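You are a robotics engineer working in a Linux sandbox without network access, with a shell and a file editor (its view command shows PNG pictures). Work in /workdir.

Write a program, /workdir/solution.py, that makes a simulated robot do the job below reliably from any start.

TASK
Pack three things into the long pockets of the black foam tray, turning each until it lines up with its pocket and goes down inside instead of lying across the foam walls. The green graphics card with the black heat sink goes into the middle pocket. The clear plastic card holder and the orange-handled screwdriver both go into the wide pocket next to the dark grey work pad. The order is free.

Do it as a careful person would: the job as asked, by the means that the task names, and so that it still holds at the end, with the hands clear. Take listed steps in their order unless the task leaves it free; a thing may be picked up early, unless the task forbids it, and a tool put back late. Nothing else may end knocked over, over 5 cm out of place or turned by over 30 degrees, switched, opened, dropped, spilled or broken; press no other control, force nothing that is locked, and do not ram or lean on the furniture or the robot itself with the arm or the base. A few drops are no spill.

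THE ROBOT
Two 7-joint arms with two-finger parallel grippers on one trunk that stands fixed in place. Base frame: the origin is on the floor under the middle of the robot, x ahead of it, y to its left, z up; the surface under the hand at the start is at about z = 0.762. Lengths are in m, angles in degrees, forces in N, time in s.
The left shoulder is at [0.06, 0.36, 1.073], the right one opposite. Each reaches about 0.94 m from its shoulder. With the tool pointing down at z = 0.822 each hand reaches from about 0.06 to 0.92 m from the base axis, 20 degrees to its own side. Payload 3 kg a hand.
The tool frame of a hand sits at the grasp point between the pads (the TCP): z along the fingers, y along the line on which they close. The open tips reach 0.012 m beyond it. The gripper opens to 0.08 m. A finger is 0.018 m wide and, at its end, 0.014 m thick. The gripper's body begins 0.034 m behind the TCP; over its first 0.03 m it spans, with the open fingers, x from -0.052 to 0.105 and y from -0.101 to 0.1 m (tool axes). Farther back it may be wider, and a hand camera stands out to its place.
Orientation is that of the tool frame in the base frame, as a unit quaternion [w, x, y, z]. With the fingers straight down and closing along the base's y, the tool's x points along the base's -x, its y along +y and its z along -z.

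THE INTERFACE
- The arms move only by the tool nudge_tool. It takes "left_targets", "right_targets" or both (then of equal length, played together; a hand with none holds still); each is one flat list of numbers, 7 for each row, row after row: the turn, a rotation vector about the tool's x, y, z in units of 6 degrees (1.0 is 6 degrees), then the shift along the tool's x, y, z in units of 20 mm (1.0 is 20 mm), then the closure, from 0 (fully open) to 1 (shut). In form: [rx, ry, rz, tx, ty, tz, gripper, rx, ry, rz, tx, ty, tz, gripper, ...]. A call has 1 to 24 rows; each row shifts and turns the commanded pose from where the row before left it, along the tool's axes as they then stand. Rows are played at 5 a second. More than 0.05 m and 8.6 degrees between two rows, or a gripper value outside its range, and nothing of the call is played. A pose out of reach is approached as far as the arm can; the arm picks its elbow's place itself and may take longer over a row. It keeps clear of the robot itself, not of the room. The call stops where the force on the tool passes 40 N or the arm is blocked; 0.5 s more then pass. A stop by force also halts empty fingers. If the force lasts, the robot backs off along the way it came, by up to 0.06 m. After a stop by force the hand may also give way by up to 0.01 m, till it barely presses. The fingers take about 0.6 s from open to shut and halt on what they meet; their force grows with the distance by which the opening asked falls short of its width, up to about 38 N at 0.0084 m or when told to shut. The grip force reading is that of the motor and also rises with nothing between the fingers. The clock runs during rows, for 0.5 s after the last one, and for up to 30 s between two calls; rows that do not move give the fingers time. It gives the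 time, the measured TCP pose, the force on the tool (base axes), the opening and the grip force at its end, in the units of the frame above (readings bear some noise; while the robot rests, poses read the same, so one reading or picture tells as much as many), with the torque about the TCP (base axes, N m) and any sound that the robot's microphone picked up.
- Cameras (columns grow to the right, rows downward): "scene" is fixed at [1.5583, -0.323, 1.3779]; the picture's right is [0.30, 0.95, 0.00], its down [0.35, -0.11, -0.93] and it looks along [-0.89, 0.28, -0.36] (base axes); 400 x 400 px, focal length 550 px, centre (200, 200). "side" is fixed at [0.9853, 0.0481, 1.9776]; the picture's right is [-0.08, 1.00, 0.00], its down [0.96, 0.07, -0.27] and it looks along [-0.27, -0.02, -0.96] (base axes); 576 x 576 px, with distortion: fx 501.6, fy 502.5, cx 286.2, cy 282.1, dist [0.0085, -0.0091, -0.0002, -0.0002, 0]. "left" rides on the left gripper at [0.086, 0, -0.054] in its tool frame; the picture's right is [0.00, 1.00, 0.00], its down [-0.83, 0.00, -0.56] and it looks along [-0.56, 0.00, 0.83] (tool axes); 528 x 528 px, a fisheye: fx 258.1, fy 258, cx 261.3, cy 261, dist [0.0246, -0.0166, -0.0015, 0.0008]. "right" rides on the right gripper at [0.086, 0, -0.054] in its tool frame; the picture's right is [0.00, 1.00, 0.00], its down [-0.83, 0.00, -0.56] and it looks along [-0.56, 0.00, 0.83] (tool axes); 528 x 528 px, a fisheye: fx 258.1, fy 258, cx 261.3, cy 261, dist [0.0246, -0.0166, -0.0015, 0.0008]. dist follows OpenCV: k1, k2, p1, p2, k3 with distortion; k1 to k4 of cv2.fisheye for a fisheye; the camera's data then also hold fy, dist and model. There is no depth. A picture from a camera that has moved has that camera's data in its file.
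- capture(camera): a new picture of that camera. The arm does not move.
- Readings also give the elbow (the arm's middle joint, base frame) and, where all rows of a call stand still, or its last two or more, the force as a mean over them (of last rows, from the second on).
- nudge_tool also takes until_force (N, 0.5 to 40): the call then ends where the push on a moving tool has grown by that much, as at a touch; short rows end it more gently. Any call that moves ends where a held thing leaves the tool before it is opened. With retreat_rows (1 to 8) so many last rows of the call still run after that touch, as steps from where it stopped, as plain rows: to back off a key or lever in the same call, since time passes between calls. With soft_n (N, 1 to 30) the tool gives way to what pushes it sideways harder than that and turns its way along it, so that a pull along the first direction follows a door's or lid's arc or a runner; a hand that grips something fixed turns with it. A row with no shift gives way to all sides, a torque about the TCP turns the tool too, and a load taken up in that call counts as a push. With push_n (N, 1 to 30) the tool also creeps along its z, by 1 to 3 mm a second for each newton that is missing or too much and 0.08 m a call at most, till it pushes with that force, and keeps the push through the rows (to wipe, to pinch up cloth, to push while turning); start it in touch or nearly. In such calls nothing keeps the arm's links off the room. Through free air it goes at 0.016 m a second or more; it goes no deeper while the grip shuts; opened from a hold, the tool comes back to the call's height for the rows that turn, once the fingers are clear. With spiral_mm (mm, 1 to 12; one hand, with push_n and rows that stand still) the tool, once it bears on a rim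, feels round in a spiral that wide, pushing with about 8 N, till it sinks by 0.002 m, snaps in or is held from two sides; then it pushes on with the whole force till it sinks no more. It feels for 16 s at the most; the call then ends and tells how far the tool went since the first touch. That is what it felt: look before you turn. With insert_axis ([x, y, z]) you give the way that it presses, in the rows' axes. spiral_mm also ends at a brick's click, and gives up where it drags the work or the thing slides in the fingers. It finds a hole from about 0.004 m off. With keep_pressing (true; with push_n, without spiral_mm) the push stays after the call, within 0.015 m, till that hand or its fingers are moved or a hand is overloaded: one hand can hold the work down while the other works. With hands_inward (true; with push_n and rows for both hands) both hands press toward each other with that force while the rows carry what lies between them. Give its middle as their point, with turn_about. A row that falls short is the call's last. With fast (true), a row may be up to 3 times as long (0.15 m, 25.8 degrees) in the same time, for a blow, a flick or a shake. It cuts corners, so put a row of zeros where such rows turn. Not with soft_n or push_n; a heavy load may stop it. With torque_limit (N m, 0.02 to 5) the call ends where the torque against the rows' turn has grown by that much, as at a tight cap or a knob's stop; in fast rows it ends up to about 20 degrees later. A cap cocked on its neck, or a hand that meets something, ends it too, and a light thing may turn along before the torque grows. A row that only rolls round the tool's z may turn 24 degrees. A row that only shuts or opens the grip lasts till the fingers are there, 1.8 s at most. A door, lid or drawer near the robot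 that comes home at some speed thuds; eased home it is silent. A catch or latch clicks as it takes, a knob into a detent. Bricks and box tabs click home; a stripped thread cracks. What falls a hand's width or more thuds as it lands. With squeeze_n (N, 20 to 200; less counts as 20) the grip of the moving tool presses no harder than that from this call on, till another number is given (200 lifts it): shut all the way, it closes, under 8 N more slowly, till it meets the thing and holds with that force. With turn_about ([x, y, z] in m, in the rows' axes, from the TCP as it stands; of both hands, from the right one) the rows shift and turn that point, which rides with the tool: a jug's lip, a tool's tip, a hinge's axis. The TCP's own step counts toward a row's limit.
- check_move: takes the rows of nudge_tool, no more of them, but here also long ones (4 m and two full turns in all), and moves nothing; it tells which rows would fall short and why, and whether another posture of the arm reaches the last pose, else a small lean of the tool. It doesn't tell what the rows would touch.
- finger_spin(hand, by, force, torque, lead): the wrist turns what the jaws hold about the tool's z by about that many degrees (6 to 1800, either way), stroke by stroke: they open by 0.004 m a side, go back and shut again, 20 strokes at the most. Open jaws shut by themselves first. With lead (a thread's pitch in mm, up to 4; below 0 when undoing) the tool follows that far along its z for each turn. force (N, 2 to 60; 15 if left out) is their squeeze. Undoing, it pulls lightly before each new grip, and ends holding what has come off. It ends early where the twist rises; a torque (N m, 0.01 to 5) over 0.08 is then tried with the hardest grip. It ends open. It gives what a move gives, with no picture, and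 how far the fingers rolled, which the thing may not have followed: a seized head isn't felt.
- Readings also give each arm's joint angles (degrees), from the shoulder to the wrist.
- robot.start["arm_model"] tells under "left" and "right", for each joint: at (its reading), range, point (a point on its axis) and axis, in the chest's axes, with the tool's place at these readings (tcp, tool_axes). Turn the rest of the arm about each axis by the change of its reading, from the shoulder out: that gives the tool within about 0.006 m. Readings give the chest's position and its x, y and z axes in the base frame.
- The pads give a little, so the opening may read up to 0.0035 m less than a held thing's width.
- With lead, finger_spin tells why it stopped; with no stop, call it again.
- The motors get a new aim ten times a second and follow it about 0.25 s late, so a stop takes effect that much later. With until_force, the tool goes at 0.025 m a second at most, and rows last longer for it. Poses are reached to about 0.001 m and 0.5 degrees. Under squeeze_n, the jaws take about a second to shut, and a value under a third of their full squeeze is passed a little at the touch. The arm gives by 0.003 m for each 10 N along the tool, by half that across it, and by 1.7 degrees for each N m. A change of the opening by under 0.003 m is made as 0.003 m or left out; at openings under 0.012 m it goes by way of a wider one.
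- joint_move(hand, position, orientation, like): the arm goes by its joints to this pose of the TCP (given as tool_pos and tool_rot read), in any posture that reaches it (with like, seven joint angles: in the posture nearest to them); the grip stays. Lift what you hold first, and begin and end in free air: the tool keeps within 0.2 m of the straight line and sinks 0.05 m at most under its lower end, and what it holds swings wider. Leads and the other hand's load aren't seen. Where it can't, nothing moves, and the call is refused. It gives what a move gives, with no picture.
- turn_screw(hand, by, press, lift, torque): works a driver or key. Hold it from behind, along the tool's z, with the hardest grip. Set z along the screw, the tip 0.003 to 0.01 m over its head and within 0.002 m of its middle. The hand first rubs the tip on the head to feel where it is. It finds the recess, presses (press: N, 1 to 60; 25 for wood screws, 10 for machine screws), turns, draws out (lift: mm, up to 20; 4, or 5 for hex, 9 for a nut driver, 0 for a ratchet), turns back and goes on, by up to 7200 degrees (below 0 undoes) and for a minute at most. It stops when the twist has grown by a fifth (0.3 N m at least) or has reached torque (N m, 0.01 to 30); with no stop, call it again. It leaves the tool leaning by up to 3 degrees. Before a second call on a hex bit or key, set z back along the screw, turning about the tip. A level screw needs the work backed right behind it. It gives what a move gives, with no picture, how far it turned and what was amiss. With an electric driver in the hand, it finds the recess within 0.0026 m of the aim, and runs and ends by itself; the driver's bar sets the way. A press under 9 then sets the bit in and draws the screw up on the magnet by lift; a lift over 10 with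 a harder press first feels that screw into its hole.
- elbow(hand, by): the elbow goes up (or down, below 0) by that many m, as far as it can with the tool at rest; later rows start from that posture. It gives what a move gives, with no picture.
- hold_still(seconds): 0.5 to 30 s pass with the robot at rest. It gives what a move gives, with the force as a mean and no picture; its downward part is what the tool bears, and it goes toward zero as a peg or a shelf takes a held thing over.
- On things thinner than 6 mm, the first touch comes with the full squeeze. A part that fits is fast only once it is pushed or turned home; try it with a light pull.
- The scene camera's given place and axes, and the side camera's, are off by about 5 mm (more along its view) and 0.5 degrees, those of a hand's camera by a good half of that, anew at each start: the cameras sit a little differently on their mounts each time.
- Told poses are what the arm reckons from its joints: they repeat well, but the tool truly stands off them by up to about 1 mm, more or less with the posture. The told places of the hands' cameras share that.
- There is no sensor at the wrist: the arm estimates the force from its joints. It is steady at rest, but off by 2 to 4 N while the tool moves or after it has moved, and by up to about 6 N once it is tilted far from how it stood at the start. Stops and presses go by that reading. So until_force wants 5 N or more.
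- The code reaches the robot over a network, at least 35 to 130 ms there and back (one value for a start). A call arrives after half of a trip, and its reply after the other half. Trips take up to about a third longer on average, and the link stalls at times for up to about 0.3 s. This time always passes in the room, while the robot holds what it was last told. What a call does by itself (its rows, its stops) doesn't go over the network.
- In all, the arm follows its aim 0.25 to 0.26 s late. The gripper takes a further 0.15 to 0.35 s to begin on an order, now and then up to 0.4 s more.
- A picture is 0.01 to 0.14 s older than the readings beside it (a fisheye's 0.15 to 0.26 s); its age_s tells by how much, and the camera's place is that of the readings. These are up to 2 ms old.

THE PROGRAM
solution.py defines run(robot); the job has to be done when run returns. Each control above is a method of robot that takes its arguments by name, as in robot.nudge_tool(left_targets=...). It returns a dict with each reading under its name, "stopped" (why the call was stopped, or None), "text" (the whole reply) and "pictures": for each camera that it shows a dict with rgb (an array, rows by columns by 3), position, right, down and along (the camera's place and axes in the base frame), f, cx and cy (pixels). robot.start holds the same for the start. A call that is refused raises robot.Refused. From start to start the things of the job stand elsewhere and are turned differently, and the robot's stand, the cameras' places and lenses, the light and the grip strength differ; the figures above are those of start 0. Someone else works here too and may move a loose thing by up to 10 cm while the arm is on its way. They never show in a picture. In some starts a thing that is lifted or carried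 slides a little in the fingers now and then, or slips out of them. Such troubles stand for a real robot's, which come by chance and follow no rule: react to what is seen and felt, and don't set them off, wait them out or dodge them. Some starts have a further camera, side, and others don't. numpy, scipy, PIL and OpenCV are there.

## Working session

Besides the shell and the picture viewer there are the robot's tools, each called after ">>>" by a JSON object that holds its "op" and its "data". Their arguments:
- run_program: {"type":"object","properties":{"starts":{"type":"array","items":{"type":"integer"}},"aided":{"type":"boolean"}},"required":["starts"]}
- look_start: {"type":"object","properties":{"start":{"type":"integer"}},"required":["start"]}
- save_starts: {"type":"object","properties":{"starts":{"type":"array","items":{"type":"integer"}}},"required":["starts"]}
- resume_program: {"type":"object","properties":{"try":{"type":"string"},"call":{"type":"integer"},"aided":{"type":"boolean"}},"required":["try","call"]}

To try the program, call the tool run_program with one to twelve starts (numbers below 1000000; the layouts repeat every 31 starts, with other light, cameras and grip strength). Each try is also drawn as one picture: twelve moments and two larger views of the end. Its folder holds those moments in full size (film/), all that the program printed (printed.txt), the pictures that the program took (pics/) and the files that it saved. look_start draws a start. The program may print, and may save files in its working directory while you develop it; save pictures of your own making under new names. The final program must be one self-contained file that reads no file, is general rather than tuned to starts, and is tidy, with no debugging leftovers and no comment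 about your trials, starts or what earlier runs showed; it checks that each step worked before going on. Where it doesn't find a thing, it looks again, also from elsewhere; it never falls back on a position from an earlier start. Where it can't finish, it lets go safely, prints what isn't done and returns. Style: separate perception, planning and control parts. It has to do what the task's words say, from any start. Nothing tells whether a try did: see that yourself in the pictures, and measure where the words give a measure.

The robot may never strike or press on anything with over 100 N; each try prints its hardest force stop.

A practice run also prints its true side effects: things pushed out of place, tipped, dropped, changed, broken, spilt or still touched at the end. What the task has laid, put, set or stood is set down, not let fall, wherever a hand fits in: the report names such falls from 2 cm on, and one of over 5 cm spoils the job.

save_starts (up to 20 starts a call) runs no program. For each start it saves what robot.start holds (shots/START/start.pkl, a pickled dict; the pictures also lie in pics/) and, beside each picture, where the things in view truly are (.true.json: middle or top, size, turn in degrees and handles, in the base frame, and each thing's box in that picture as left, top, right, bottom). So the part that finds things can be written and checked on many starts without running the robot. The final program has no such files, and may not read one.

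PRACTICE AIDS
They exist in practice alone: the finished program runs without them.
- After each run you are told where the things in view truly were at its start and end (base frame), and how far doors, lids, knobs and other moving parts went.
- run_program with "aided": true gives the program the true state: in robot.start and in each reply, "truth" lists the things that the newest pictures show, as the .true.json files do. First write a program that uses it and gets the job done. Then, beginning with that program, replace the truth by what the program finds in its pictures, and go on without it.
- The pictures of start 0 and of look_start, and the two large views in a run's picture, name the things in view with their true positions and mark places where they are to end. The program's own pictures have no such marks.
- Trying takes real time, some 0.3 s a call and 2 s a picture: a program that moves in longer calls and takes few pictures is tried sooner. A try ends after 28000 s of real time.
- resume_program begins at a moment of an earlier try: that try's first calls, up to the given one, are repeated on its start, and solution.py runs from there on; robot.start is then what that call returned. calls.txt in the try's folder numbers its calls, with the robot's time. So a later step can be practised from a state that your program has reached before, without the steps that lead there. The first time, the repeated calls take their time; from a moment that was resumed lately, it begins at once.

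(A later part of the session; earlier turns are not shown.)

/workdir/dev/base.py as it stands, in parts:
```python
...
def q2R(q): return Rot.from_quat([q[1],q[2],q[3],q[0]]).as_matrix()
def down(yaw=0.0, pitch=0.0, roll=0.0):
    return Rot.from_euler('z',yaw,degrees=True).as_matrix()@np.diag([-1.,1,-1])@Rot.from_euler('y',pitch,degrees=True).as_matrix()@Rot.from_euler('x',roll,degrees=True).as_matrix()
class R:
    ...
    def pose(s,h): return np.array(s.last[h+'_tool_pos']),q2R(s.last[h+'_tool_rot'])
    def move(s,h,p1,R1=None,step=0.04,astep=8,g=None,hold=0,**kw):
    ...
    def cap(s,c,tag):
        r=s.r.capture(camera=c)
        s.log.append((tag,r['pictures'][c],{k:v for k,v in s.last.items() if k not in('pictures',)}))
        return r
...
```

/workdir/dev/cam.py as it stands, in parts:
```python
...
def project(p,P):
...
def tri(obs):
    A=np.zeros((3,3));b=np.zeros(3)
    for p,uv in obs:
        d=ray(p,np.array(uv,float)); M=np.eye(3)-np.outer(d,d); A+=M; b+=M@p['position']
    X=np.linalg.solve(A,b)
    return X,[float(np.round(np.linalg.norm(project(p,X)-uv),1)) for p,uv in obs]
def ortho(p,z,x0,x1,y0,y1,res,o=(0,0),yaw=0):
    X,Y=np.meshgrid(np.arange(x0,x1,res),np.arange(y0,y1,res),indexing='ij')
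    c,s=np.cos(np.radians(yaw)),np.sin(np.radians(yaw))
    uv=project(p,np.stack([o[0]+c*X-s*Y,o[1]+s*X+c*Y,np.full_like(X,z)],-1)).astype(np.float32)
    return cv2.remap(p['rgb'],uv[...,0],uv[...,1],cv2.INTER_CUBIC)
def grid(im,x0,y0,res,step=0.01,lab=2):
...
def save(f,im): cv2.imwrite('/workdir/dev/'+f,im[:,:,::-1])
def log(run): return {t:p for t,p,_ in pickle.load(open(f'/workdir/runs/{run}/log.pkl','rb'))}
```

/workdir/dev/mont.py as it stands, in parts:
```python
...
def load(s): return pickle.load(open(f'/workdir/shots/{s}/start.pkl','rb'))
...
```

View /workdir/dev/m.png

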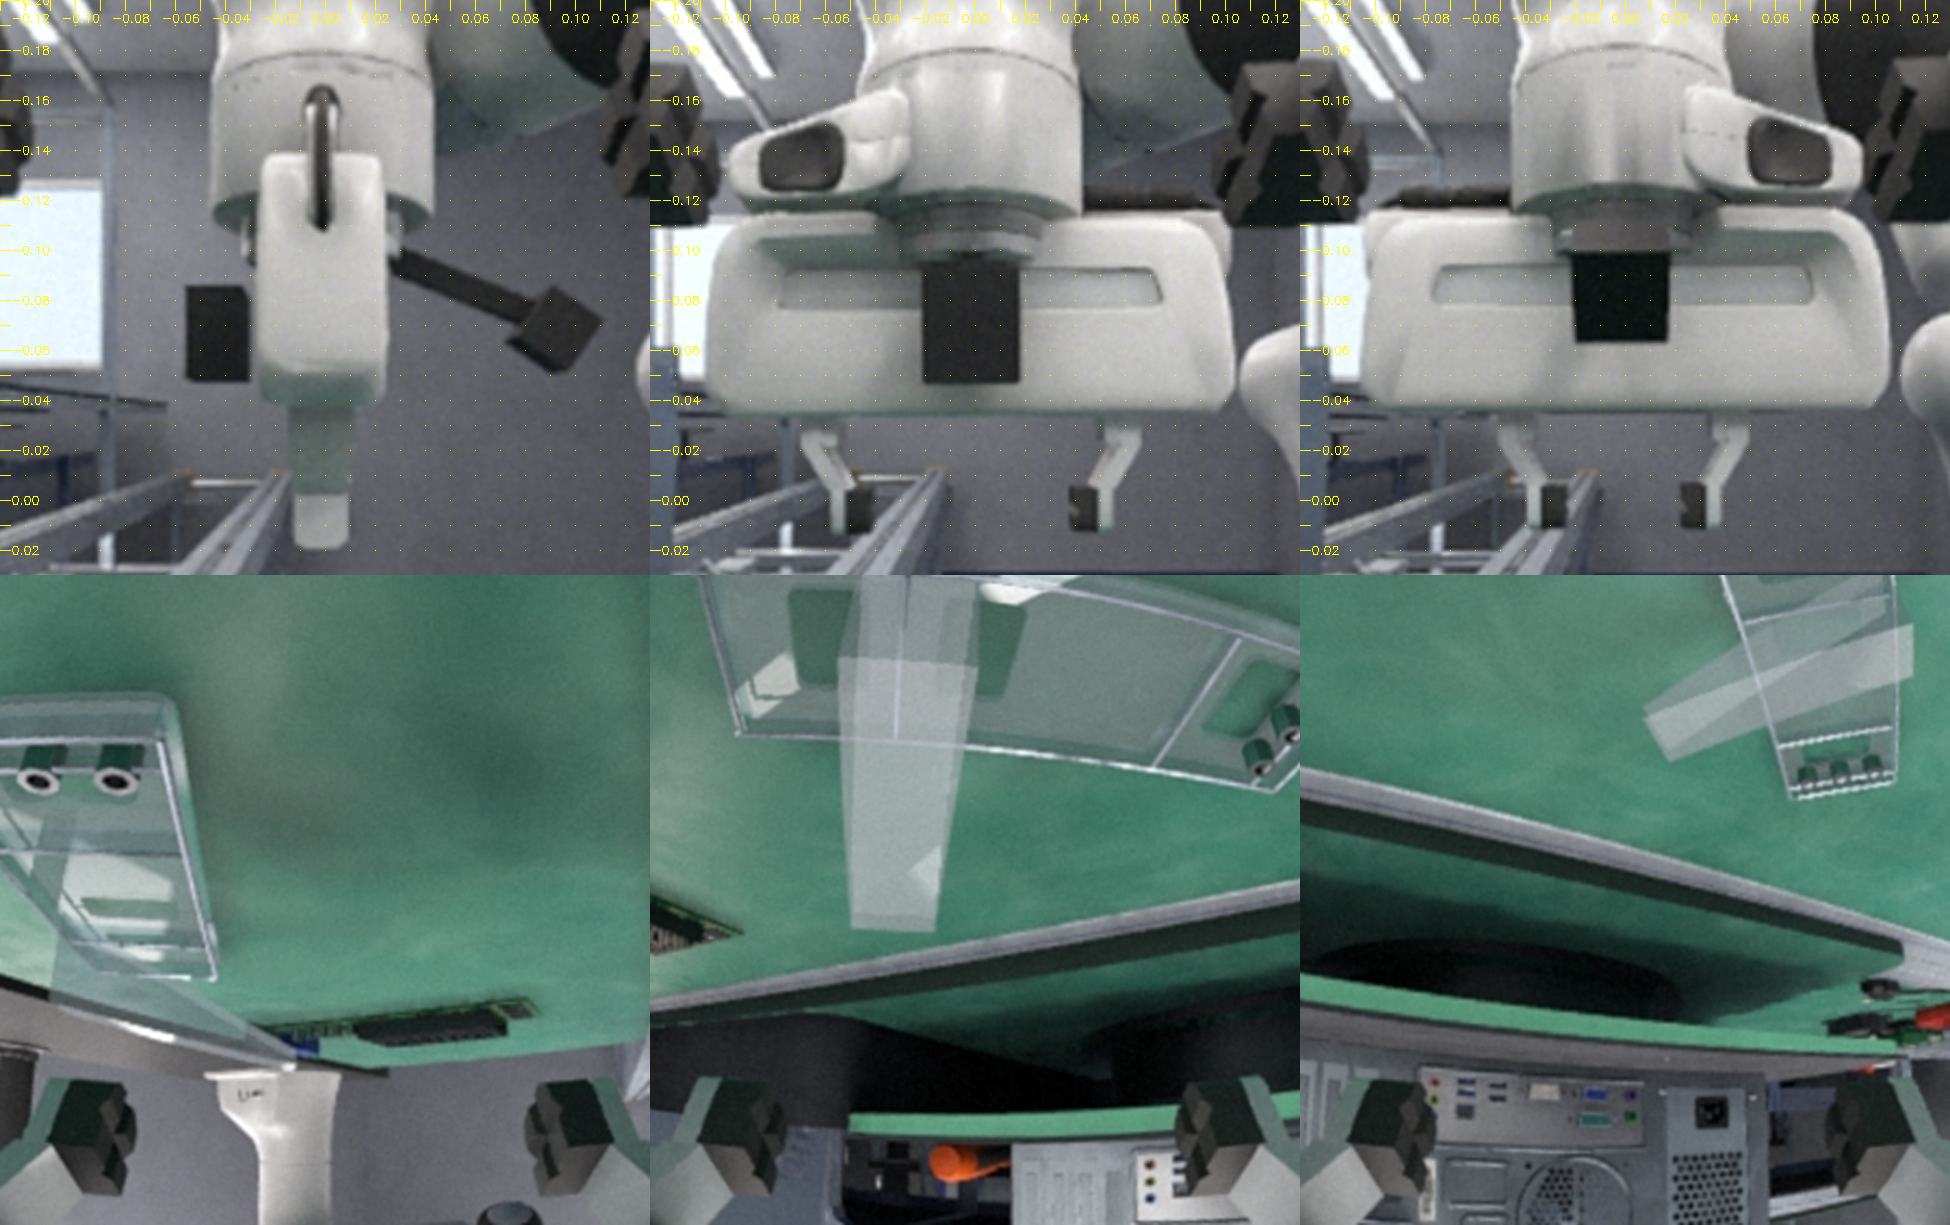

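```bash
cd /workdir/dev; python3 - <<'E'
from cam import *
L=log('003_start0'); M=log('004_start0')
a=[grid(ortho(L[k],0.779,0.62,1.04,-0.07,0.07,0.0004),0.62,-0.07,0.0004) for k in ('wide2','wide1')]
a+=[grid(ortho(L['mid'],0.779,0.62,1.04,-0.22,-0.08,0.0004),0.62,-0.22,0.0004)]
a+=[grid(ortho(L['sd'],0.872,0.58,1.0,0.06,0.22,0.0004),0.58,0.06,0.0004),grid(ortho(L['tray_hi2'],0.872,0.58,1.0,0.06,0.22,0.0004),0.58,0.06,0.0004)]
h=min(x.shape[0] for x in a)
save('m.png',np.clip(np.hstack([x[:h] for x in a])*1.5,0,255).astype(np.uint8))
# holder strip corners, from rectified views at z=.766
c,s=np.cos(np.radians(61)),np.sin(np.radians(61))
def P(k,x,y): return (L[k],project(L[k],np.array([0.473+c*x-s*y,0.275+s*x+c*y,0.766])))
def H(o):
    X,e=tri(o); d=X-[0.473,0.275,0.762]; return np.round([c*d[0]+s*d[1],-s*d[0]+c*d[1],d[2]],4),e
print('top end -x',H([P('hold_a',-0.030,0.0422),P('hold_b',-0.020,0.0425),P('hold_c',-0.048,0.0155),P('hold_d',-0.046,0.0365)]))
print('top end +x',H([P('hold_a',-0.0055,0.042),P('hold_b',0.006,0.0425),P('hold_c',-0.023,0.0155),P('hold_d',-0.0215,0.0365)]))
print('apex +x',H([P('hold_a',0.004,-0.0495),P('hold_b',0.0255,-0.056),(L['hold_d'],(1770-1584,735-528)),(L['hold_c'],(1297-1056,893-528))]))
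print('foot -x',H([P('hold_a',-0.039,0.034),P('hold_b',-0.040,0.033),P('hold_c',-0.039,0.031),P('hold_d',-0.039,0.033)]))
print('rim corner',H([P('hold_a',-0.066,-0.0115),P('hold_b',-0.0655,-0.012),P('hold_c',-0.07,-0.017),P('hold_d',-0.07,-0.013)]))
print('rim corner2',H([P('hold_a',0.0755,0.0375),P('hold_b',0.076,0.036),P('hold_c',0.072,0.031),P('hold_d',0.071,0.035)]))
print('insert',H([P('hold_a',0.0655,0.013),P('hold_b',0.066,0.012),P('hold_c',0.0615,0.0065),P('hold_d',0.061,0.011)]))
E
```

```text
top end -x (array([-0.0393,  0.0333,  0.031 ]), [1.9, 1.6, 1.0, 1.1])
top end +x (array([-0.0193,  0.0332,  0.0313]), [1.6, 1.2, 0.5, 1.1])
apex +x (array([-0.0184, -0.0386,  0.0444]), [1.4, 1.4, 0.6, 0.4])
foot -x (array([-0.0392,  0.0328,  0.0049]), [1.5, 1.9, 2.4, 0.8])
rim corner (array([-0.0672, -0.0116,  0.0099]), [1.2, 1.1, 0.3, 0.7])
rim corner2 (array([0.0679, 0.0346, 0.0104]), [1.6, 1.1, 0.5, 0.8])
insert (array([0.058 , 0.0115, 0.0106]), [1.5, 1.1, 0.4, 0.5])
```

View /workdir/dev/m.png

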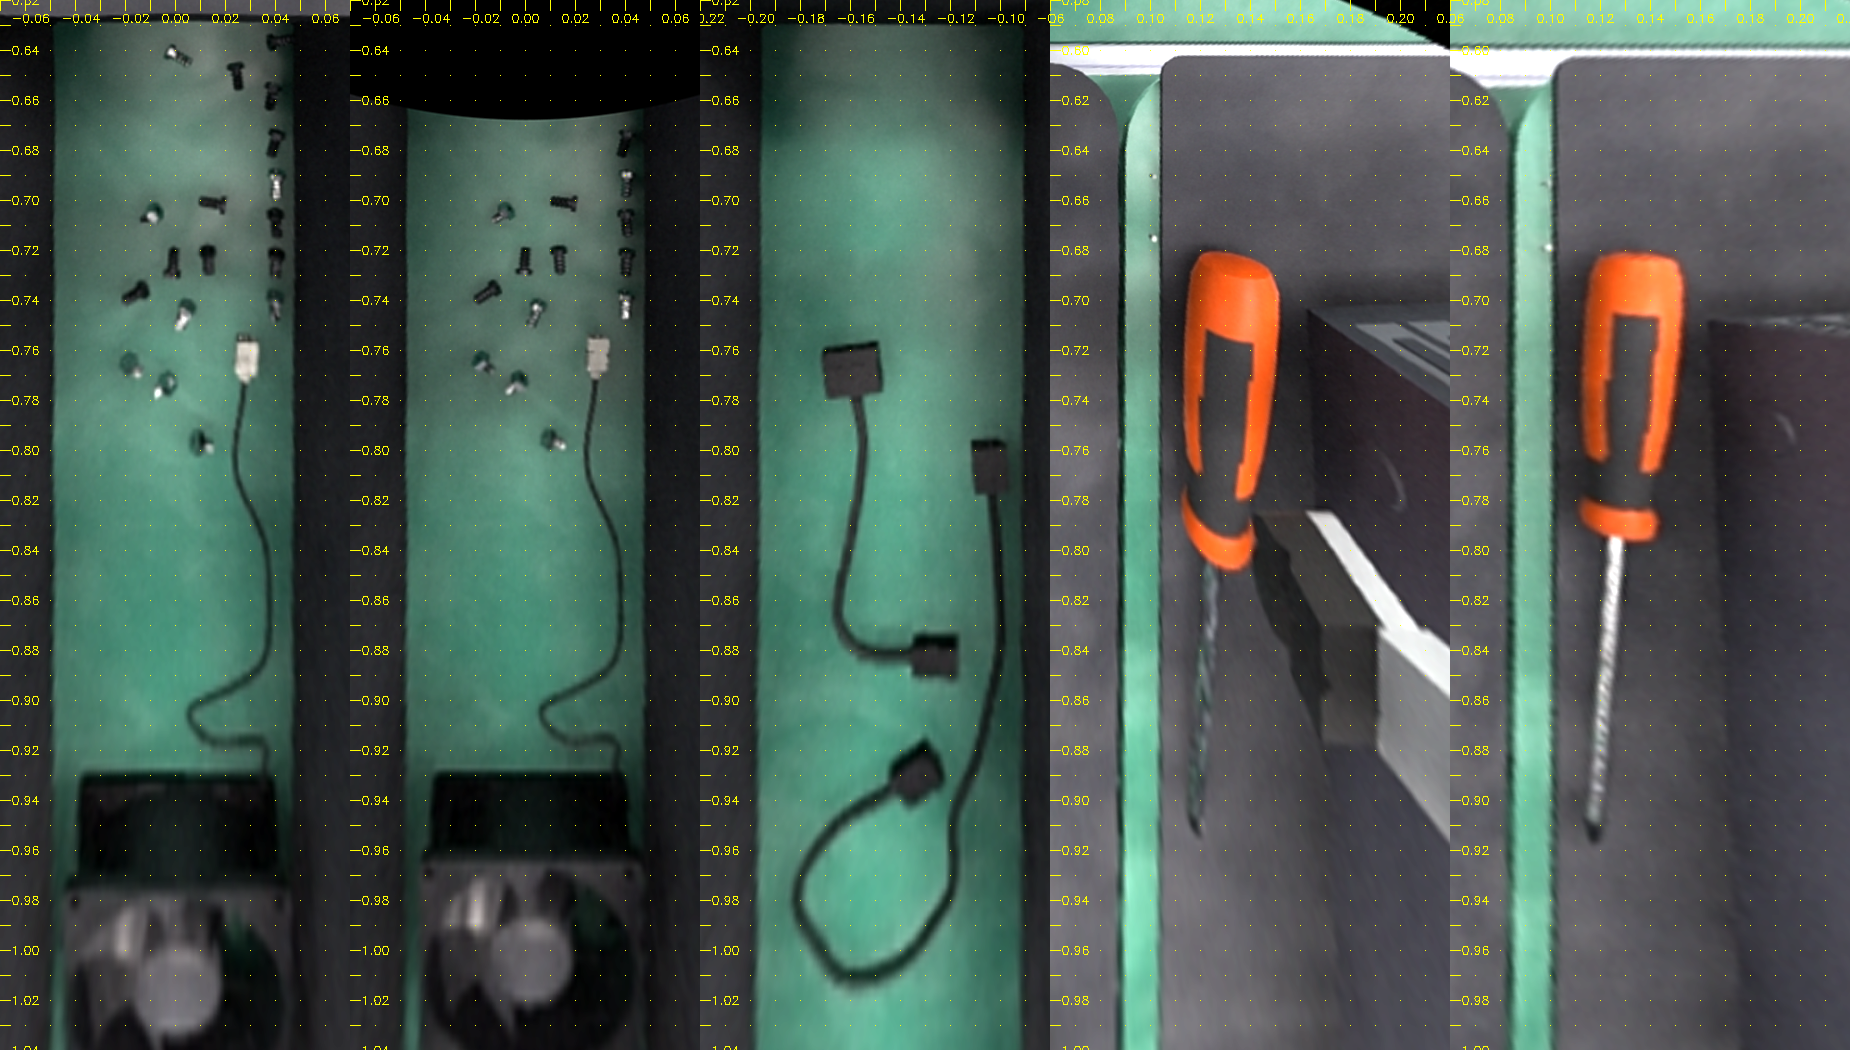

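```bash
cd /workdir; cat dev/base.py > solution.py; cat >> solution.py <<'E'
def run(robot):
    r=R(robot)
    def T(n,c='side'):
        x=robot.capture(camera=c)
        t=[t for t in x['truth'] if t['name']==n] if isinstance(x['truth'],list) else [t for t in x['truth']['things'] if t['name']==n]
        print(t); return t[0] if t else None
    def grip(h,g,**kw):
        r.g[h]=g; r.last=robot.nudge_tool(**{h+'_targets':[0,0,0,0,0,0,g]},**kw); print('grip',g,r.last[h+'_width'],r.last[h+'_grip_force'],r.last['stopped'],r.last['time_s'],[l for l in r.last['text'].split('\n') if 'sound' in l or 'hear' in l])
    h='right'
    r.move('left',[0.35,0.5,1.15],down())
    # card
    r.move(h,[0.46,0.1,0.9],down()); t=T('graphics card'); c=np.array(t['centre'])
    a=t['yaw']+90; d=np.array([np.cos(np.radians(a)),np.sin(np.radians(a)),0]); n=np.array([-d[1],d[0],0])
    p=c+0.02*d-0.003*n
    r.move(h,[p[0],p[1],0.82],down(a),g=0.25); r.cap(h,'card_pre')
    r.move(h,[p[0],p[1],0.770],step=0.02,until_force=6); r.cap(h,'card_touch')
    r.move(h,r.pose(h)[0]+[0,0,0.002]); grip(h,1); r.cap(h,'card_grip')
    r.move(h,[p[0],p[1],0.90]); r.cap(h,'card_up'); T('graphics card')
    r.move(h,[0.74,-0.147,0.90],down()); r.cap(h,'card_over')
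    r.move(h,[0.74,-0.147,0.81],step=0.02,until_force=6); r.cap(h,'card_in'); T('graphics card')
    r.move(h,r.pose(h)[0]+[0,0,0.002]); grip(h,1-0.052/0.08); r.cap(h,'card_rel')
    r.move(h,[0.74,-0.147,0.92]); T('graphics card')
    # screwdriver
    grip(h,1-0.042/0.08)
    r.move(h,[0.64,0.129,0.95],down(-3,-30)); r.cap(h,'sd_pre'); t=T('cross screwdriver')
    r.move(h,[0.68,0.130,0.905],down(-3,-30)); r.cap(h,'sd_pre2')
    r.move(h,[0.70,0.129,0.873],step=0.02,until_force=6); grip(h,1); r.cap(h,'sd_grip')
    r.move(h,[0.69,0.125,0.91]); r.cap(h,'sd_up'); T('cross screwdriver')
    r.move(h,[0.68,-0.004,0.93],down(0,-30))
    r.move(h,[0.68,-0.004,0.90],down(0,-19)); T('cross screwdriver')
    r.move(h,[0.68,-0.004,0.81],step=0.02,until_force=6); r.cap(h,'sd_in'); T('cross screwdriver')
    r.move(h,r.pose(h)[0]+[0,0,0.002]); grip(h,1-0.038/0.08); r.cap(h,'sd_rel')
    r.move(h,[0.68,-0.004,0.92]); T('cross screwdriver')
    r.move(h,[0.78,-0.004,0.92],down()); r.cap(h,'sd_after')
    r.move(h,[0.55,-0.2,1.15],down())
    # holder
    h='left'
    r.move(h,[0.47,0.27,0.9],down(-29)); t=T('clear card holder'); c=np.array(t['centre'])
    a=t['yaw']; ex=np.array([np.cos(np.radians(a+90)),np.sin(np.radians(a+90)),0]); ey=np.array([-ex[1],ex[0],0])
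    p=c-0.029*ex-0.012*ey
    r.move(h,[p[0],p[1],0.84],down(a),g=0.4); r.cap(h,'h_pre')
    r.move(h,[p[0],p[1],0.798],step=0.02,until_force=6); grip(h,1); r.cap(h,'h_grip')
    r.move(h,[p[0],p[1],0.93]); r.cap(h,'h_up'); T('clear card holder')
    r.move(h,[0.74,0.008,0.93],down(-90)); r.cap(h,'h_over'); T('clear card holder')
    r.move(h,[0.74,0.008,0.93],down(-90)); 
    r.move(h,[0.47,0.27,0.93],down(-29)); r.move(h,[0.47,0.27,0.78],step=0.02,until_force=6); r.cap(h,'h_down'); grip(h,0.4)
    r.move(h,[0.47,0.27,1.0])
    r.save()
E
```

```text
(no output)
```

>>> {"op": "run_program", "data": {"starts": [0], "aided": true}}

```text
start 0: the program ran to its end; ended at 69 s after 68 calls; force stops 1, the hardest at 40 N; side effects: none; picture: runs/005_start0/film.png
truly, at the start (base frame, m): graphics card middle [0.422, 0.102, 0.77], turned -90.0 degrees; foam tray cable pocket top [0.901, -0.147, 0.777], turned -90.0 degrees; cross screwdriver middle [0.806, 0.123, 0.871], turned -3.0 degrees; foam tray screw pocket top [0.901, -0.004, 0.777], turned -90.0 degrees; clear card holder middle [0.473, 0.275, 0.784], turned -29.0 degrees; card slot cover middle [0.719, 0.245, 0.921], turned -87.0 degrees; side panel middle [0.827, -0.28, 0.935], turned 90.0 degrees; power supply fan rotor middle [0.715, 0.477, 0.963], turned to 0.0 degrees (shut 0.0, open 360.0); processor fan rotor middle [0.817, 0.339, 0.924], turned to -0.0 degrees (shut 0.0, open 360.0); wide drive power plug middle [0.771, -0.162, 0.78], turned 97.0 degrees
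truly, at the end (base frame, m): graphics card middle [0.719, -0.144, 0.788], turned -180.0 degrees; foam tray cable pocket top [0.901, -0.147, 0.777], turned -90.0 degrees; cross screwdriver middle [0.784, 0.015, 0.794], turned 13.0 degrees; foam tray screw pocket top [0.901, -0.004, 0.777], turned -90.0 degrees; clear card holder middle [0.489, 0.295, 0.784], turned -29.0 degrees; card slot cover middle [0.719, 0.245, 0.921], turned -87.0 degrees; power supply fan rotor middle [0.715, 0.477, 0.963], turned to -0.0 degrees (shut 0.0, open 360.0); side panel middle [0.827, -0.28, 0.935], turned 90.0 degrees; processor fan rotor middle [0.817, 0.339, 0.924], turned to 0.0 degrees (shut 0.0, open 360.0); dust brush middle [0.4, 0.612, 0.768], turned -90.0 degrees; low-profile memory module middle [0.89, 0.343, 0.885], turned -87.0 degrees
truly, parts that move: power supply fan rotor turns from 0 (shut) to 360 (open) degrees: 0 at the start, 0 to 0 on the way, -0 at the end; processor fan rotor turns from 0 (shut) to 360 (open) degrees: -0 at the start, -0 to -0 on the way, 0 at the end; fan rotor turns from 0 (shut) to 360 (open) degrees: -0 at the start, -0 to -0 on the way, -0 at the end
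[27.9, 32.0, 3.1, 101.2, -21.9, 31.7, 47.3] []
[{'name': 'cross screwdriver', 'centre': [0.784, 0.015, 0.794], 'size': [0.242, 0.032, 0.028], 'yaw': 13.0, 'tilt': 25, 'foot_top_z': [0.774, 0.814]}]
right t 44.0 to [ 0.78  -0.004  0.92 ] err mm [0.7 0.  1.2] deg 0.16 stop None F [-0.5, 1.0, 0.2] w 0.0381 q [23.2, 67.1, 9.0, 34.2, -8.5, 79.1, 28.2] []
right t 47.6 to [ 0.55 -0.2   1.15] err mm [-1.2  0.7 -1. ] deg 0.38 stop None F [-0.1, 1.0, 0.4] w 0.0381 q [8.7, -8.4, 9.0, 116.4, 1.3, 71.9, 17.5] []
left t 50.4 to [0.47 0.27 0.9 ] err mm [-0.7 -0.9 -0.4] deg 0.17 stop None F [0.0, -0.3, 1.3] w 0.0801 q [16.6, -3.5, -4.2, 152.5, -0.2, 30.9, -16.4] []
[{'name': 'clear card holder', 'centre': [0.473, 0.275, 0.784], 'size': [0.074, 0.14, 0.044], 'yaw': -29.0, 'tilt': 0, 'foot_top_z': [0.762, 0.806]}]
left t 52.0 to [0.4694 0.2438 0.84  ] err mm [0.3 1.1 0.3] deg 0.17 stop None F [-0.1, 0.3, 0.7] w 0.048 q [18.2, 7.4, -2.3, 151.6, 1.3, 21.0, -14.2] []
left t 54.3 to [0.4694 0.2438 0.798 ] err mm [1.1 0.1 0.1] deg 0.0 stop None F [-1.4, -1.0, 1.2] w 0.048 q [17.7, 15.2, -1.5, 150.3, 2.2, 14.4, -14.9] []
grip 1 0.0192 37.4 None 56.0 []
left t 57.4 to [0.4694 0.2438 0.93  ] err mm [0.1 0.8 0. ] deg 0.0 stop None F [-0.2, -1.3, -1.3] w 0.0192 q [18.5, -7.2, -2.7, 150.7, -0.9, 36.4, -12.4] []
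[{'name': 'clear card holder', 'centre': [0.474, 0.276, 0.916], 'size': [0.074, 0.14, 0.044], 'yaw': -29.0, 'tilt': 0, 'foot_top_z': [0.894, 0.939]}]
left t 60.1 to [0.74  0.008 0.93 ] err mm [ 0.4 -1.2 -0.3] deg 0.11 stop None F [-0.6, 0.0, 0.2] w 0.0192 q [22.7, 49.9, 7.6, 63.9, -6.3, 66.7, -59.9] []
[{'name': 'clear card holder', 'centre': [0.77, 0.021, 0.915], 'size': [0.074, 0.14, 0.044], 'yaw': -91.0, 'tilt': 1, 'foot_top_z': [0.892, 0.938]}]
left t 61.0 to [0.74  0.008 0.93 ] err mm [-0.1  0.5  0.3] deg 0.11 stop None F [-0.4, -0.9, -0.6] w 0.0192 q [22.6, 49.5, 7.6, 64.5, -6.3, 66.5, -59.9] []
left t 63.6 to [0.47 0.27 0.93] err mm [ 0.6  0.3 -1.7] deg 0.35 stop None F [-0.5, -1.1, -0.2] w 0.0192 q [14.1, -7.7, -1.9, 151.6, 0.1, 36.0, -17.0] []
left t 66.6 to [0.47 0.27 0.78] err mm [ 0.2  0.  83.6] deg 0.2 stop stopped in row 4 (left hand): the held thing left the tool; the commanded pose is now the measured one F [-0.8, -0.1, 1.1] w 0.0 q [14.1, 2.6, -1.7, 152.7, 0.9, 24.8, -17.7] []
grip 0.4 0.0483 0.0 None 68.0 []
left t 69.4 to [0.47 0.27 1.  ] err mm [ 0.6  0.3 -0.1] deg 0.0 stop None F [-1.0, 0.3, -0.5] w 0.0483 q [13.7, -16.5, -1.4, 147.9, -0.1, 48.5, -16.9] []
```

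```bash
cd /workdir/dev; head -34 ../runs/005_start0/printed.txt | cut -c1-250 | sed 's/ q \[.*//'; python3 - <<'E'
from cam import *
L=log('005_start0'); print(list(L))
ks=['card_grip','card_up','card_over','card_in','sd_grip','sd_up','sd_in','sd_after','h_pre','h_grip','h_over','h_down']
im=[cv2.resize(L[k]['rgb'][:470],None,fx=0.8,fy=0.8,interpolation=cv2.INTER_AREA) for k in ks]
save('m.png',np.vstack([np.hstack(im[i:i+4]) for i in (0,4,8)]))
E
```

```text
left t 2.2 to [0.35 0.5  1.15] err mm [-0.4 -0.3 -0.4] deg 0.28 stop None F [0.4, -1.1, -0.3] w 0.0801
right t 5.0 to [0.46 0.1  0.9 ] err mm [0.  0.3 0.6] deg 0.16 stop None F [-1.1, -0.2, 0.5] w 0.0801
[{'name': 'graphics card', 'centre': [0.422, 0.102, 0.77], 'size': [0.015, 0.156, 0.085], 'yaw': -90.0, 'tilt': 89, 'foot_top_z': [0.761, 0.778]}]
right t 6.2 to [0.442 0.099 0.82 ] err mm [-1.  -0.4  0. ] deg 0.0 stop None F [0.9, -0.8, -0.2] w 0.06
right t 8.8 to [0.442 0.099 0.77 ] err mm [-0.1  0.2  8.2] deg 0.11 stop stopped in row 3 (right hand): the force on the tool changed by as much as was asked; the commanded pose now lies on the row's line, as far along as the tool got F [0.4, 0.0, 0.
right t 9.7 to [0.4419 0.0992 0.7802] err mm [ 0.2  0.  -0.1] deg 0.11 stop None F [0.9, 0.4, -0.4] w 0.06
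grip 1 0.0456 38.0 None 11.3 []
right t 12.8 to [0.442 0.099 0.9  ] err mm [ 0.2 -0.1 -0.6] deg 0.16 stop None F [-1.0, 0.5, -2.9] w 0.0456
[{'name': 'graphics card', 'centre': [0.422, 0.102, 0.887], 'size': [0.015, 0.156, 0.085], 'yaw': -177.0, 'tilt': 90, 'foot_top_z': [0.875, 0.899]}]
right t 15.6 to [ 0.74  -0.147  0.9  ] err mm [ 0.9 -0.1  0.3] deg 0.5 stop None F [-0.5, 0.7, -1.9] w 0.0456
right t 19.7 to [ 0.74  -0.147  0.81 ] err mm [-0.6 -1.1 11.6] deg 0.43 stop stopped in row 5 (right hand): the force on the tool changed by as much as was asked; the commanded pose now lies on the row's line, as far along as the tool got F [-1.5, -2
[{'name': 'graphics card', 'centre': [0.719, -0.144, 0.809], 'size': [0.015, 0.156, 0.085], 'yaw': -172.0, 'tilt': 90, 'foot_top_z': [0.796, 0.822]}]
right t 20.6 to [ 0.7394 -0.1481  0.8236] err mm [-0.2  0.2 -0.4] deg 0.2 stop None F [0.2, -0.8, -1.7] w 0.0456
grip 0.3500000000000001 0.0525 0.0 None 22.0 []
right t 23.2 to [ 0.74  -0.147  0.92 ] err mm [-0.2  0.5 -0.4] deg 0.0 stop None F [-1.3, -0.2, 0.1] w 0.0525
[{'name': 'graphics card', 'centre': [0.719, -0.144, 0.788], 'size': [0.015, 0.156, 0.085], 'yaw': -180.0, 'tilt': 90, 'foot_top_z': [0.776, 0.799]}]
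grip 0.475 0.0426 0.0 None 24.4 []
right t 26.6 to [0.64  0.129 0.95 ] err mm [ 0.8 -0.6  0.9] deg 0.22 stop None F [0.0, 0.8, -0.8] w 0.0426
[{'name': 'cross screwdriver', 'centre': [0.806, 0.123, 0.871], 'size': [0.242, 0.032, 0.028], 'yaw': -3.0, 'tilt': 2, 'foot_top_z': [0.852, 0.89]}]
right t 27.8 to [0.68  0.13  0.905] err mm [-1.1  0.3 -0.3] deg 0.15 stop None F [-0.6, 0.3, -1.9] w 0.0426
right t 30.4 to [0.7   0.129 0.873] err mm [-0.7  0.6  2.7] deg 0.11 stop stopped in row 2 (right hand): the force on the tool changed by as much as was asked; the commanded pose now lies on the row's line, as far along as the tool got F [-0.9, 0.6, 
grip 1 0.0312 38.2 None 31.6 []
right t 32.5 to [0.69  0.125 0.91 ] err mm [-0.2 -0.2 -0.6] deg 0.0 stop None F [0.2, 0.0, -0.3] w 0.0312
[{'name': 'cross screwdriver', 'centre': [0.796, 0.118, 0.905], 'size': [0.242, 0.032, 0.028], 'yaw': -3.0, 'tilt': 2, 'foot_top_z': [0.886, 0.923]}]
right t 34.0 to [ 0.68  -0.004  0.93 ] err mm [-0.6  0.9  0.6] deg 0.19 stop None F [0.1, 1.4, -2.4] w 0.0312
right t 35.0 to [ 0.68  -0.004  0.9  ] err mm [ 0.4 -0.5 -1.1] deg 0.23 stop None F [-0.1, -0.2, -1.5] w 0.0312
[{'name': 'cross screwdriver', 'centre': [0.785, -0.006, 0.875], 'size': [0.242, 0.032, 0.028], 'yaw': 0.0, 'tilt': 13, 'foot_top_z': [0.834, 0.916]}]
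right t 38.8 to [ 0.68  -0.004  0.81 ] err mm [ 1.   0.1 18. ] deg 0.25 stop stopped in row 5 (right hand): the force on the tool passed its limit at 40 N (the readings are from after the stop); the commanded pose is now the measured one F [-0.2, 0.4
[{'name': 'cross screwdriver', 'centre': [0.785, -0.006, 0.805], 'size': [0.242, 0.032, 0.028], 'yaw': 0.0, 'tilt': 12, 'foot_top_z': [0.765, 0.845]}]
right t 39.8 to [ 0.681  -0.0039  0.83  ] err mm [-0.2 -0.5 -0.4] deg 0.28 stop None F [0.0, 1.4, -2.2] w 0.0312
grip 0.525 0.0381 0.1 None 41.2 []
right t 42.5 to [ 0.68  -0.004  0.92 ] err mm [-0.1 -0.5 -1. ] deg 0.11 stop None F [0.4, 0.7, -0.3] w 0.0381
[{'name': 'cross screwdriver', 'centre': [0.784, 0.015, 0.794], 'size': [0.242, 0.032, 0.028], 'yaw': 13.0, 'tilt': 25, 'foot_top_z': [0.774, 0.814]}]
right t 44.0 to [ 0.78  -0.004  0.92 ] err mm [0.7 0.  1.2] deg 0.16 stop None F [-0.5, 1.0, 0.2] w 0.0381
['card_pre', 'card_touch', 'card_grip', 'card_up', 'card_over', 'card_in', 'card_rel', 'sd_pre', 'sd_pre2', 'sd_grip', 'sd_up', 'sd_in', 'sd_rel', 'sd_after', 'h_pre', 'h_grip', 'h_up', 'h_over', 'h_down']
```

View /workdir/dev/m.png

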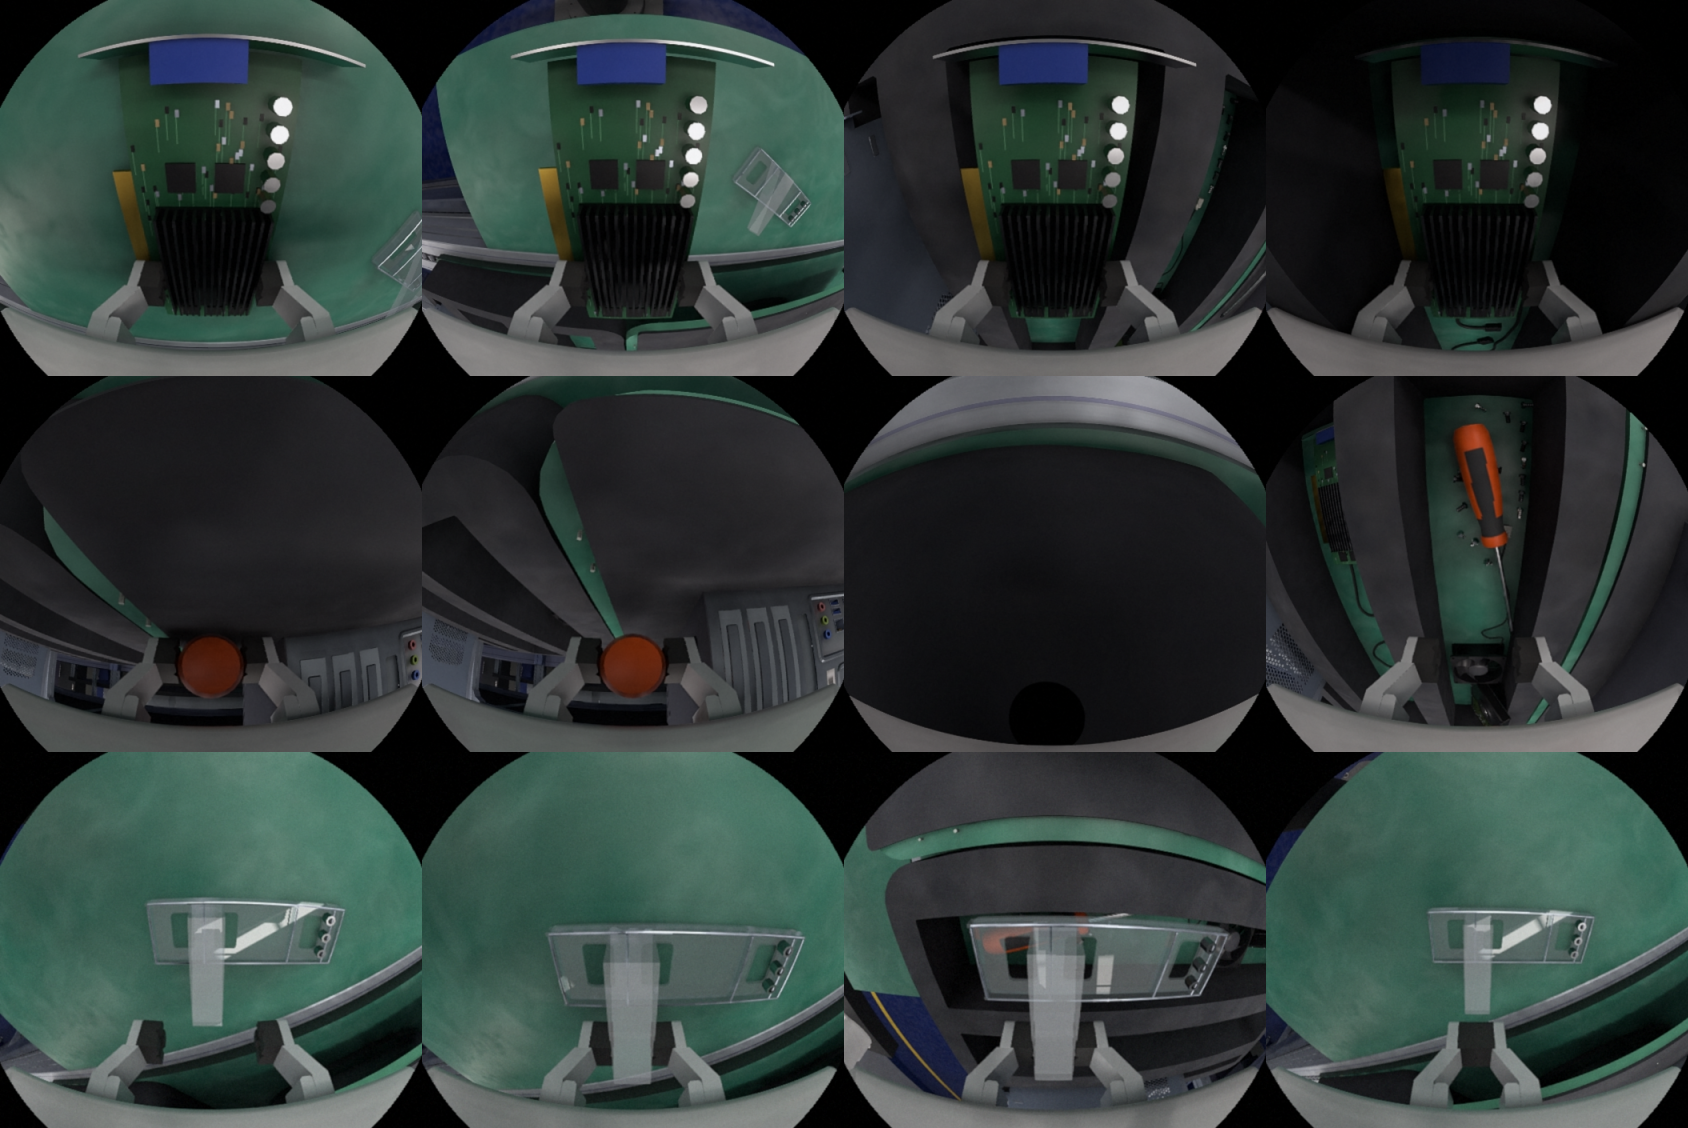

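```bash
cd /workdir/dev; cat > kin.py <<'E'
import numpy as np
from scipy.spatial.transform import Rotation as Rot
class Arm:
    def __init__(s,start,side):
        m=start['arm_model'][side]; C=np.array(start['chest axes']).T; o=np.array(start['chest position'])
        s.at=np.radians(m['at']); s.lim=np.radians(m['range'])
        s.pt=np.array(m['point'])@C.T+o; s.ax=np.array(m['axis'])@C.T; s.ax/=np.linalg.norm(s.ax,axis=1,keepdims=True)
        s.tcp=C@m['tcp']+o; s.R0=Rot.from_matrix(C@np.array(m['tool_axes']).T).as_matrix()
        s.K=np.array([np.cross(np.eye(3),a) for a in s.ax])
        P,A=s.pt,s.ax; inw=1 if side=='right' else -1
        fore=A[4]*np.sign(A[4]@(P[4]-P[3])); z=s.R0[:,2]
        B=[]
        for t in (0.5,1): B.append((2,P[1]+t*(P[2]-P[1]),0.065))
        for t in (-0.055,0.055): B.append((3,P[3]+t*A[3],0.06))
        for t in (0.34,0.28,0.22): B.append((4,P[4]-t*fore,0.06))
        B.append((4,P[4]-0.17*fore+inw*0.04*A[5],0.05))
        for t in (0.12,0.07): B.append((4,P[4]-t*fore+inw*0.085*A[5],0.04))
        B.append((4,P[4]+inw*0.075*A[5],0.058))
        B+= [(5,P[4],0.055),(5,P[6]-0.03*z,0.055),(5,P[6]+0.02*z,0.05),(5,(P[4]+P[6])/2,0.05),(6,P[6]+0.07*z,0.046)]
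        s.bl=np.array([b[0] for b in B]); s.bp=np.array([b[1] for b in B]); s.br=np.array([b[2] for b in B])
    def frames(s,q):
        q=np.atleast_2d(q); d=q-s.at; n=len(q)
        R=np.broadcast_to(np.eye(3),(n,3,3)); t=np.zeros((n,3)); Rs=[];ts=[]
        for j in range(7):
            Rj=np.eye(3)+np.sin(d[:,j])[:,None,None]*s.K[j]+(1-np.cos(d[:,j]))[:,None,None]*(s.K[j]@s.K[j])
            t=t+np.einsum('nij,nj->ni',R,s.pt[j]-Rj@s.pt[j]); R=R@Rj; Rs.append(R); ts.append(t)
        return np.stack(Rs,1),np.stack(ts,1)
    def fk(s,q):
        R,t=s.frames(q); p=R[:,6]@s.tcp+t[:,6]
        a=np.einsum('njik,jk->nji',R,s.ax); o=np.einsum('njik,jk->nji',R,s.pt)+t
        J=np.concatenate([np.cross(a,p[:,None]-o),a],2).transpose(0,2,1)
        return p,R[:,6]@s.R0,J
    def balls(s,q):
        R,t=s.frames(q); return np.einsum('nbij,bj->nbi',R[:,s.bl],s.bp)+t[:,s.bl]
    def ik(s,q,p,R,it=40):
        q=np.array(np.broadcast_to(q,(len(p),7)))
        for _ in range(it):
            pp,RR,J=s.fk(q); e=np.c_[p-pp,Rot.from_matrix(R@RR.transpose(0,2,1)).as_rotvec()]
            dq=np.einsum('nij,ni->nj',J,np.linalg.solve(J@J.transpose(0,2,1)+2e-4*np.eye(6),e[...,None])[...,0])
            dq*=np.minimum(1,0.25/(np.abs(dq).max(1,keepdims=True)+1e-9))
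            q=np.clip(q+dq,s.lim[:,0],s.lim[:,1]); q[:,3]=np.maximum(q[:,3],np.radians(28))
        pp,RR,J=s.fk(q); e=np.c_[p-pp,Rot.from_matrix(R@RR.transpose(0,2,1)).as_rotvec()]
        return q,np.linalg.norm(e[:,:3],axis=1)+0.1*np.linalg.norm(e[:,3:],axis=1)
E
python3 - <<'E'
from kin import *; from cam import *; from base import q2R
import pickle
st=pickle.load(open('/workdir/shots/0/start.pkl','rb'))
for run in ('003_start0','005_start0'):
  L=pickle.load(open(f'/workdir/runs/{run}/log.pkl','rb'))
  for h in ('left','right'):
    A=Arm(st,h); q=np.radians(st[h+'_joint angles']); p0=np.array(st[h+'_tool_pos']); R0=q2R(st[h+'_tool_rot'])
    for tag,_,r in L:
        p=np.array(r[h+'_tool_pos']); R=q2R(r[h+'_tool_rot']); qt=np.radians(r[h+'_joint angles'])
        if np.linalg.norm(p-p0)<0.003: continue
        pp,RR,_=A.fk(qt)
        rv=Rot.from_matrix(R0.T@R).as_rotvec()
        for t in np.linspace(0,1,12)[1:]: q,e=A.ik(q,(p0+t*(p-p0))[None],(R0@Rot.from_rotvec(t*rv).as_matrix())[None],6)
        if run[2]=='3': print(h,tag,'fk err',np.round(np.linalg.norm(pp[0]-p)*1000,1),'ik diff',np.round(np.degrees(q[0]-qt)),round(e[0],4))
        q=qt;p0=p;R0=R
ims=[]
for s,c in ((0,'side'),(0,'scene'),(7,'scene'),(1,'side')):
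    st=pickle.load(open(f'/workdir/shots/{s}/start.pkl','rb')); P=st['pictures'][c]; im=P['rgb'].copy()
    for h in ('left','right'):
        A=Arm(st,h)
        for b,r in zip(A.balls(np.radians(st[h+'_joint angles']))[0],A.br):
            u=project(P,b); cv2.circle(im,(int(u[0]),int(u[1])),int(r*P['f']/((b-P['position'])@P['along'])),(255,0,0),1)
    ims.append(cv2.resize(im,(520,520))[:300])
save('m.png',np.vstack([np.hstack(ims[:2]),np.hstack(ims[2:])]))
for s in range(6):
    st=pickle.load(open(f'/workdir/shots/{s}/start.pkl','rb'))
    for h in ('left','right'):
        P=st['pictures'][h];R=q2R(st[h+'_tool_rot']); print(s,h,np.round(R.T@(P['position']-st[h+'_tool_pos']),4),np.round(R.T@P['along'],4),np.round(R.T@P['right'],4),P['f'],P['cx'],P['cy'])
E
```

```text
left table fk err 1.1 ik diff [ 0.  0. -0.  0. -0.  0.  0.] 0.0
left card_top fk err 0.8 ik diff [-0. -0.  0. -0. -0. -0.  0.] 0.0
left card_near fk err 0.3 ik diff [-0.  0.  0. -0. -0. -0.  0.] 0.0
left card_b fk err 0.5 ik diff [ 0. -0. -0.  0.  0. -0. -0.] 0.0
left card_c fk err 0.6 ik diff [-1. -0.  1.  0. -0. -0. -1.] 0.0019
left hold_a fk err 0.6 ik diff [-4. -0.  4. -0. -0.  0.  0.] 0.0
left hold_b fk err 0.3 ik diff [ 0. -0. -0.  0.  0.  0. -0.] 0.0
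left hold_c fk err 0.5 ik diff [ 1.  0. -1. -0.  0.  0. -0.] 0.0
left hold_d fk err 0.4 ik diff [ 0. -0. -0.  0.  0. -0. -0.] 0.0
left tray_hi fk err 0.6 ik diff [-1. -0.  1.  0.  0. -0. -0.] 0.0
right tray_hi fk err 0.8 ik diff [ 0. -0. -0.  0.  0. -0. -0.] 0.0
right tray_hi2 fk err 1.2 ik diff [-0. -0.  0.  1. -0. -0.  0.] 0.0002
right wide1 fk err 0.9 ik diff [-2.  0.  3. -0. -3.  0.  2.] 0.0
right wide2 fk err 0.8 ik diff [ 0.  0.  0. -0. -0.  0.  0.] 0.0
right mid fk err 1.2 ik diff [-0. -0.  0. -0. -0. -0.  0.] 0.0
right sd fk err 0.7 ik diff [-0.  0.  0. -0. -0.  0.  0.] 0.0
0 left [ 0.0853 -0.0003 -0.0541] [-5.618e-01 -6.000e-04  8.272e-01] [-0.0012  1.      0.    ] 258.1 261.3 261.0
0 right [ 0.0868  0.0016 -0.0546] [-5.606e-01  1.000e-04  8.280e-01] [-5.e-04  1.e+00 -5.e-04] 258.1 261.3 261.0
1 left [ 0.0855 -0.0004 -0.0544] [-0.5627 -0.0011  0.8267] [3.0e-04 1.0e+00 1.5e-03] 258.1 261.3 261.0
1 right [ 0.0854  0.0013 -0.0542] [-0.5621 -0.0012  0.8271] [-1.0e-04  1.0e+00  1.3e-03] 258.1 261.3 261.0
2 left [ 0.0863 -0.0009 -0.0545] [-0.5608 -0.0023  0.828 ] [-0.0022  1.      0.0012] 258.1 261.3 261.0
2 right [ 0.0847  0.0005 -0.0545] [-0.5614 -0.0019  0.8275] [-0.0013  1.      0.0014] 258.1 261.3 261.0
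3 left [ 0.0871 -0.0007 -0.0542] [-0.5642  0.001   0.8256] [ 1.1e-03  1.0e+00 -5.0e-04] 258.1 261.3 261.0
3 right [ 0.085  -0.0005 -0.0543] [-0.5642  0.0009  0.8256] [ 1.4e-03  1.0e+00 -1.0e-04] 258.1 261.3 261.0
4 left [ 0.0859  0.0009 -0.0545] [-0.562  -0.0021  0.8271] [-0.001   1.      0.0018] 258.1 261.3 261.0
4 right [ 0.0881  0.0002 -0.0542] [-0.5628 -0.0018  0.8267] [-0.0014  1.      0.0013] 258.1 261.3 261.0
5 left [ 0.0865 -0.0008 -0.0545] [-5.630e-01  3.000e-04  8.264e-01] [8.e-04 1.e+00 2.e-04] 258.1 261.3 261.0
5 right [ 0.0845  0.0007 -0.0543] [-5.636e-01 -4.000e-04  8.261e-01] [1.e-04 1.e+00 6.e-04] 258.1 261.3 261.0
```

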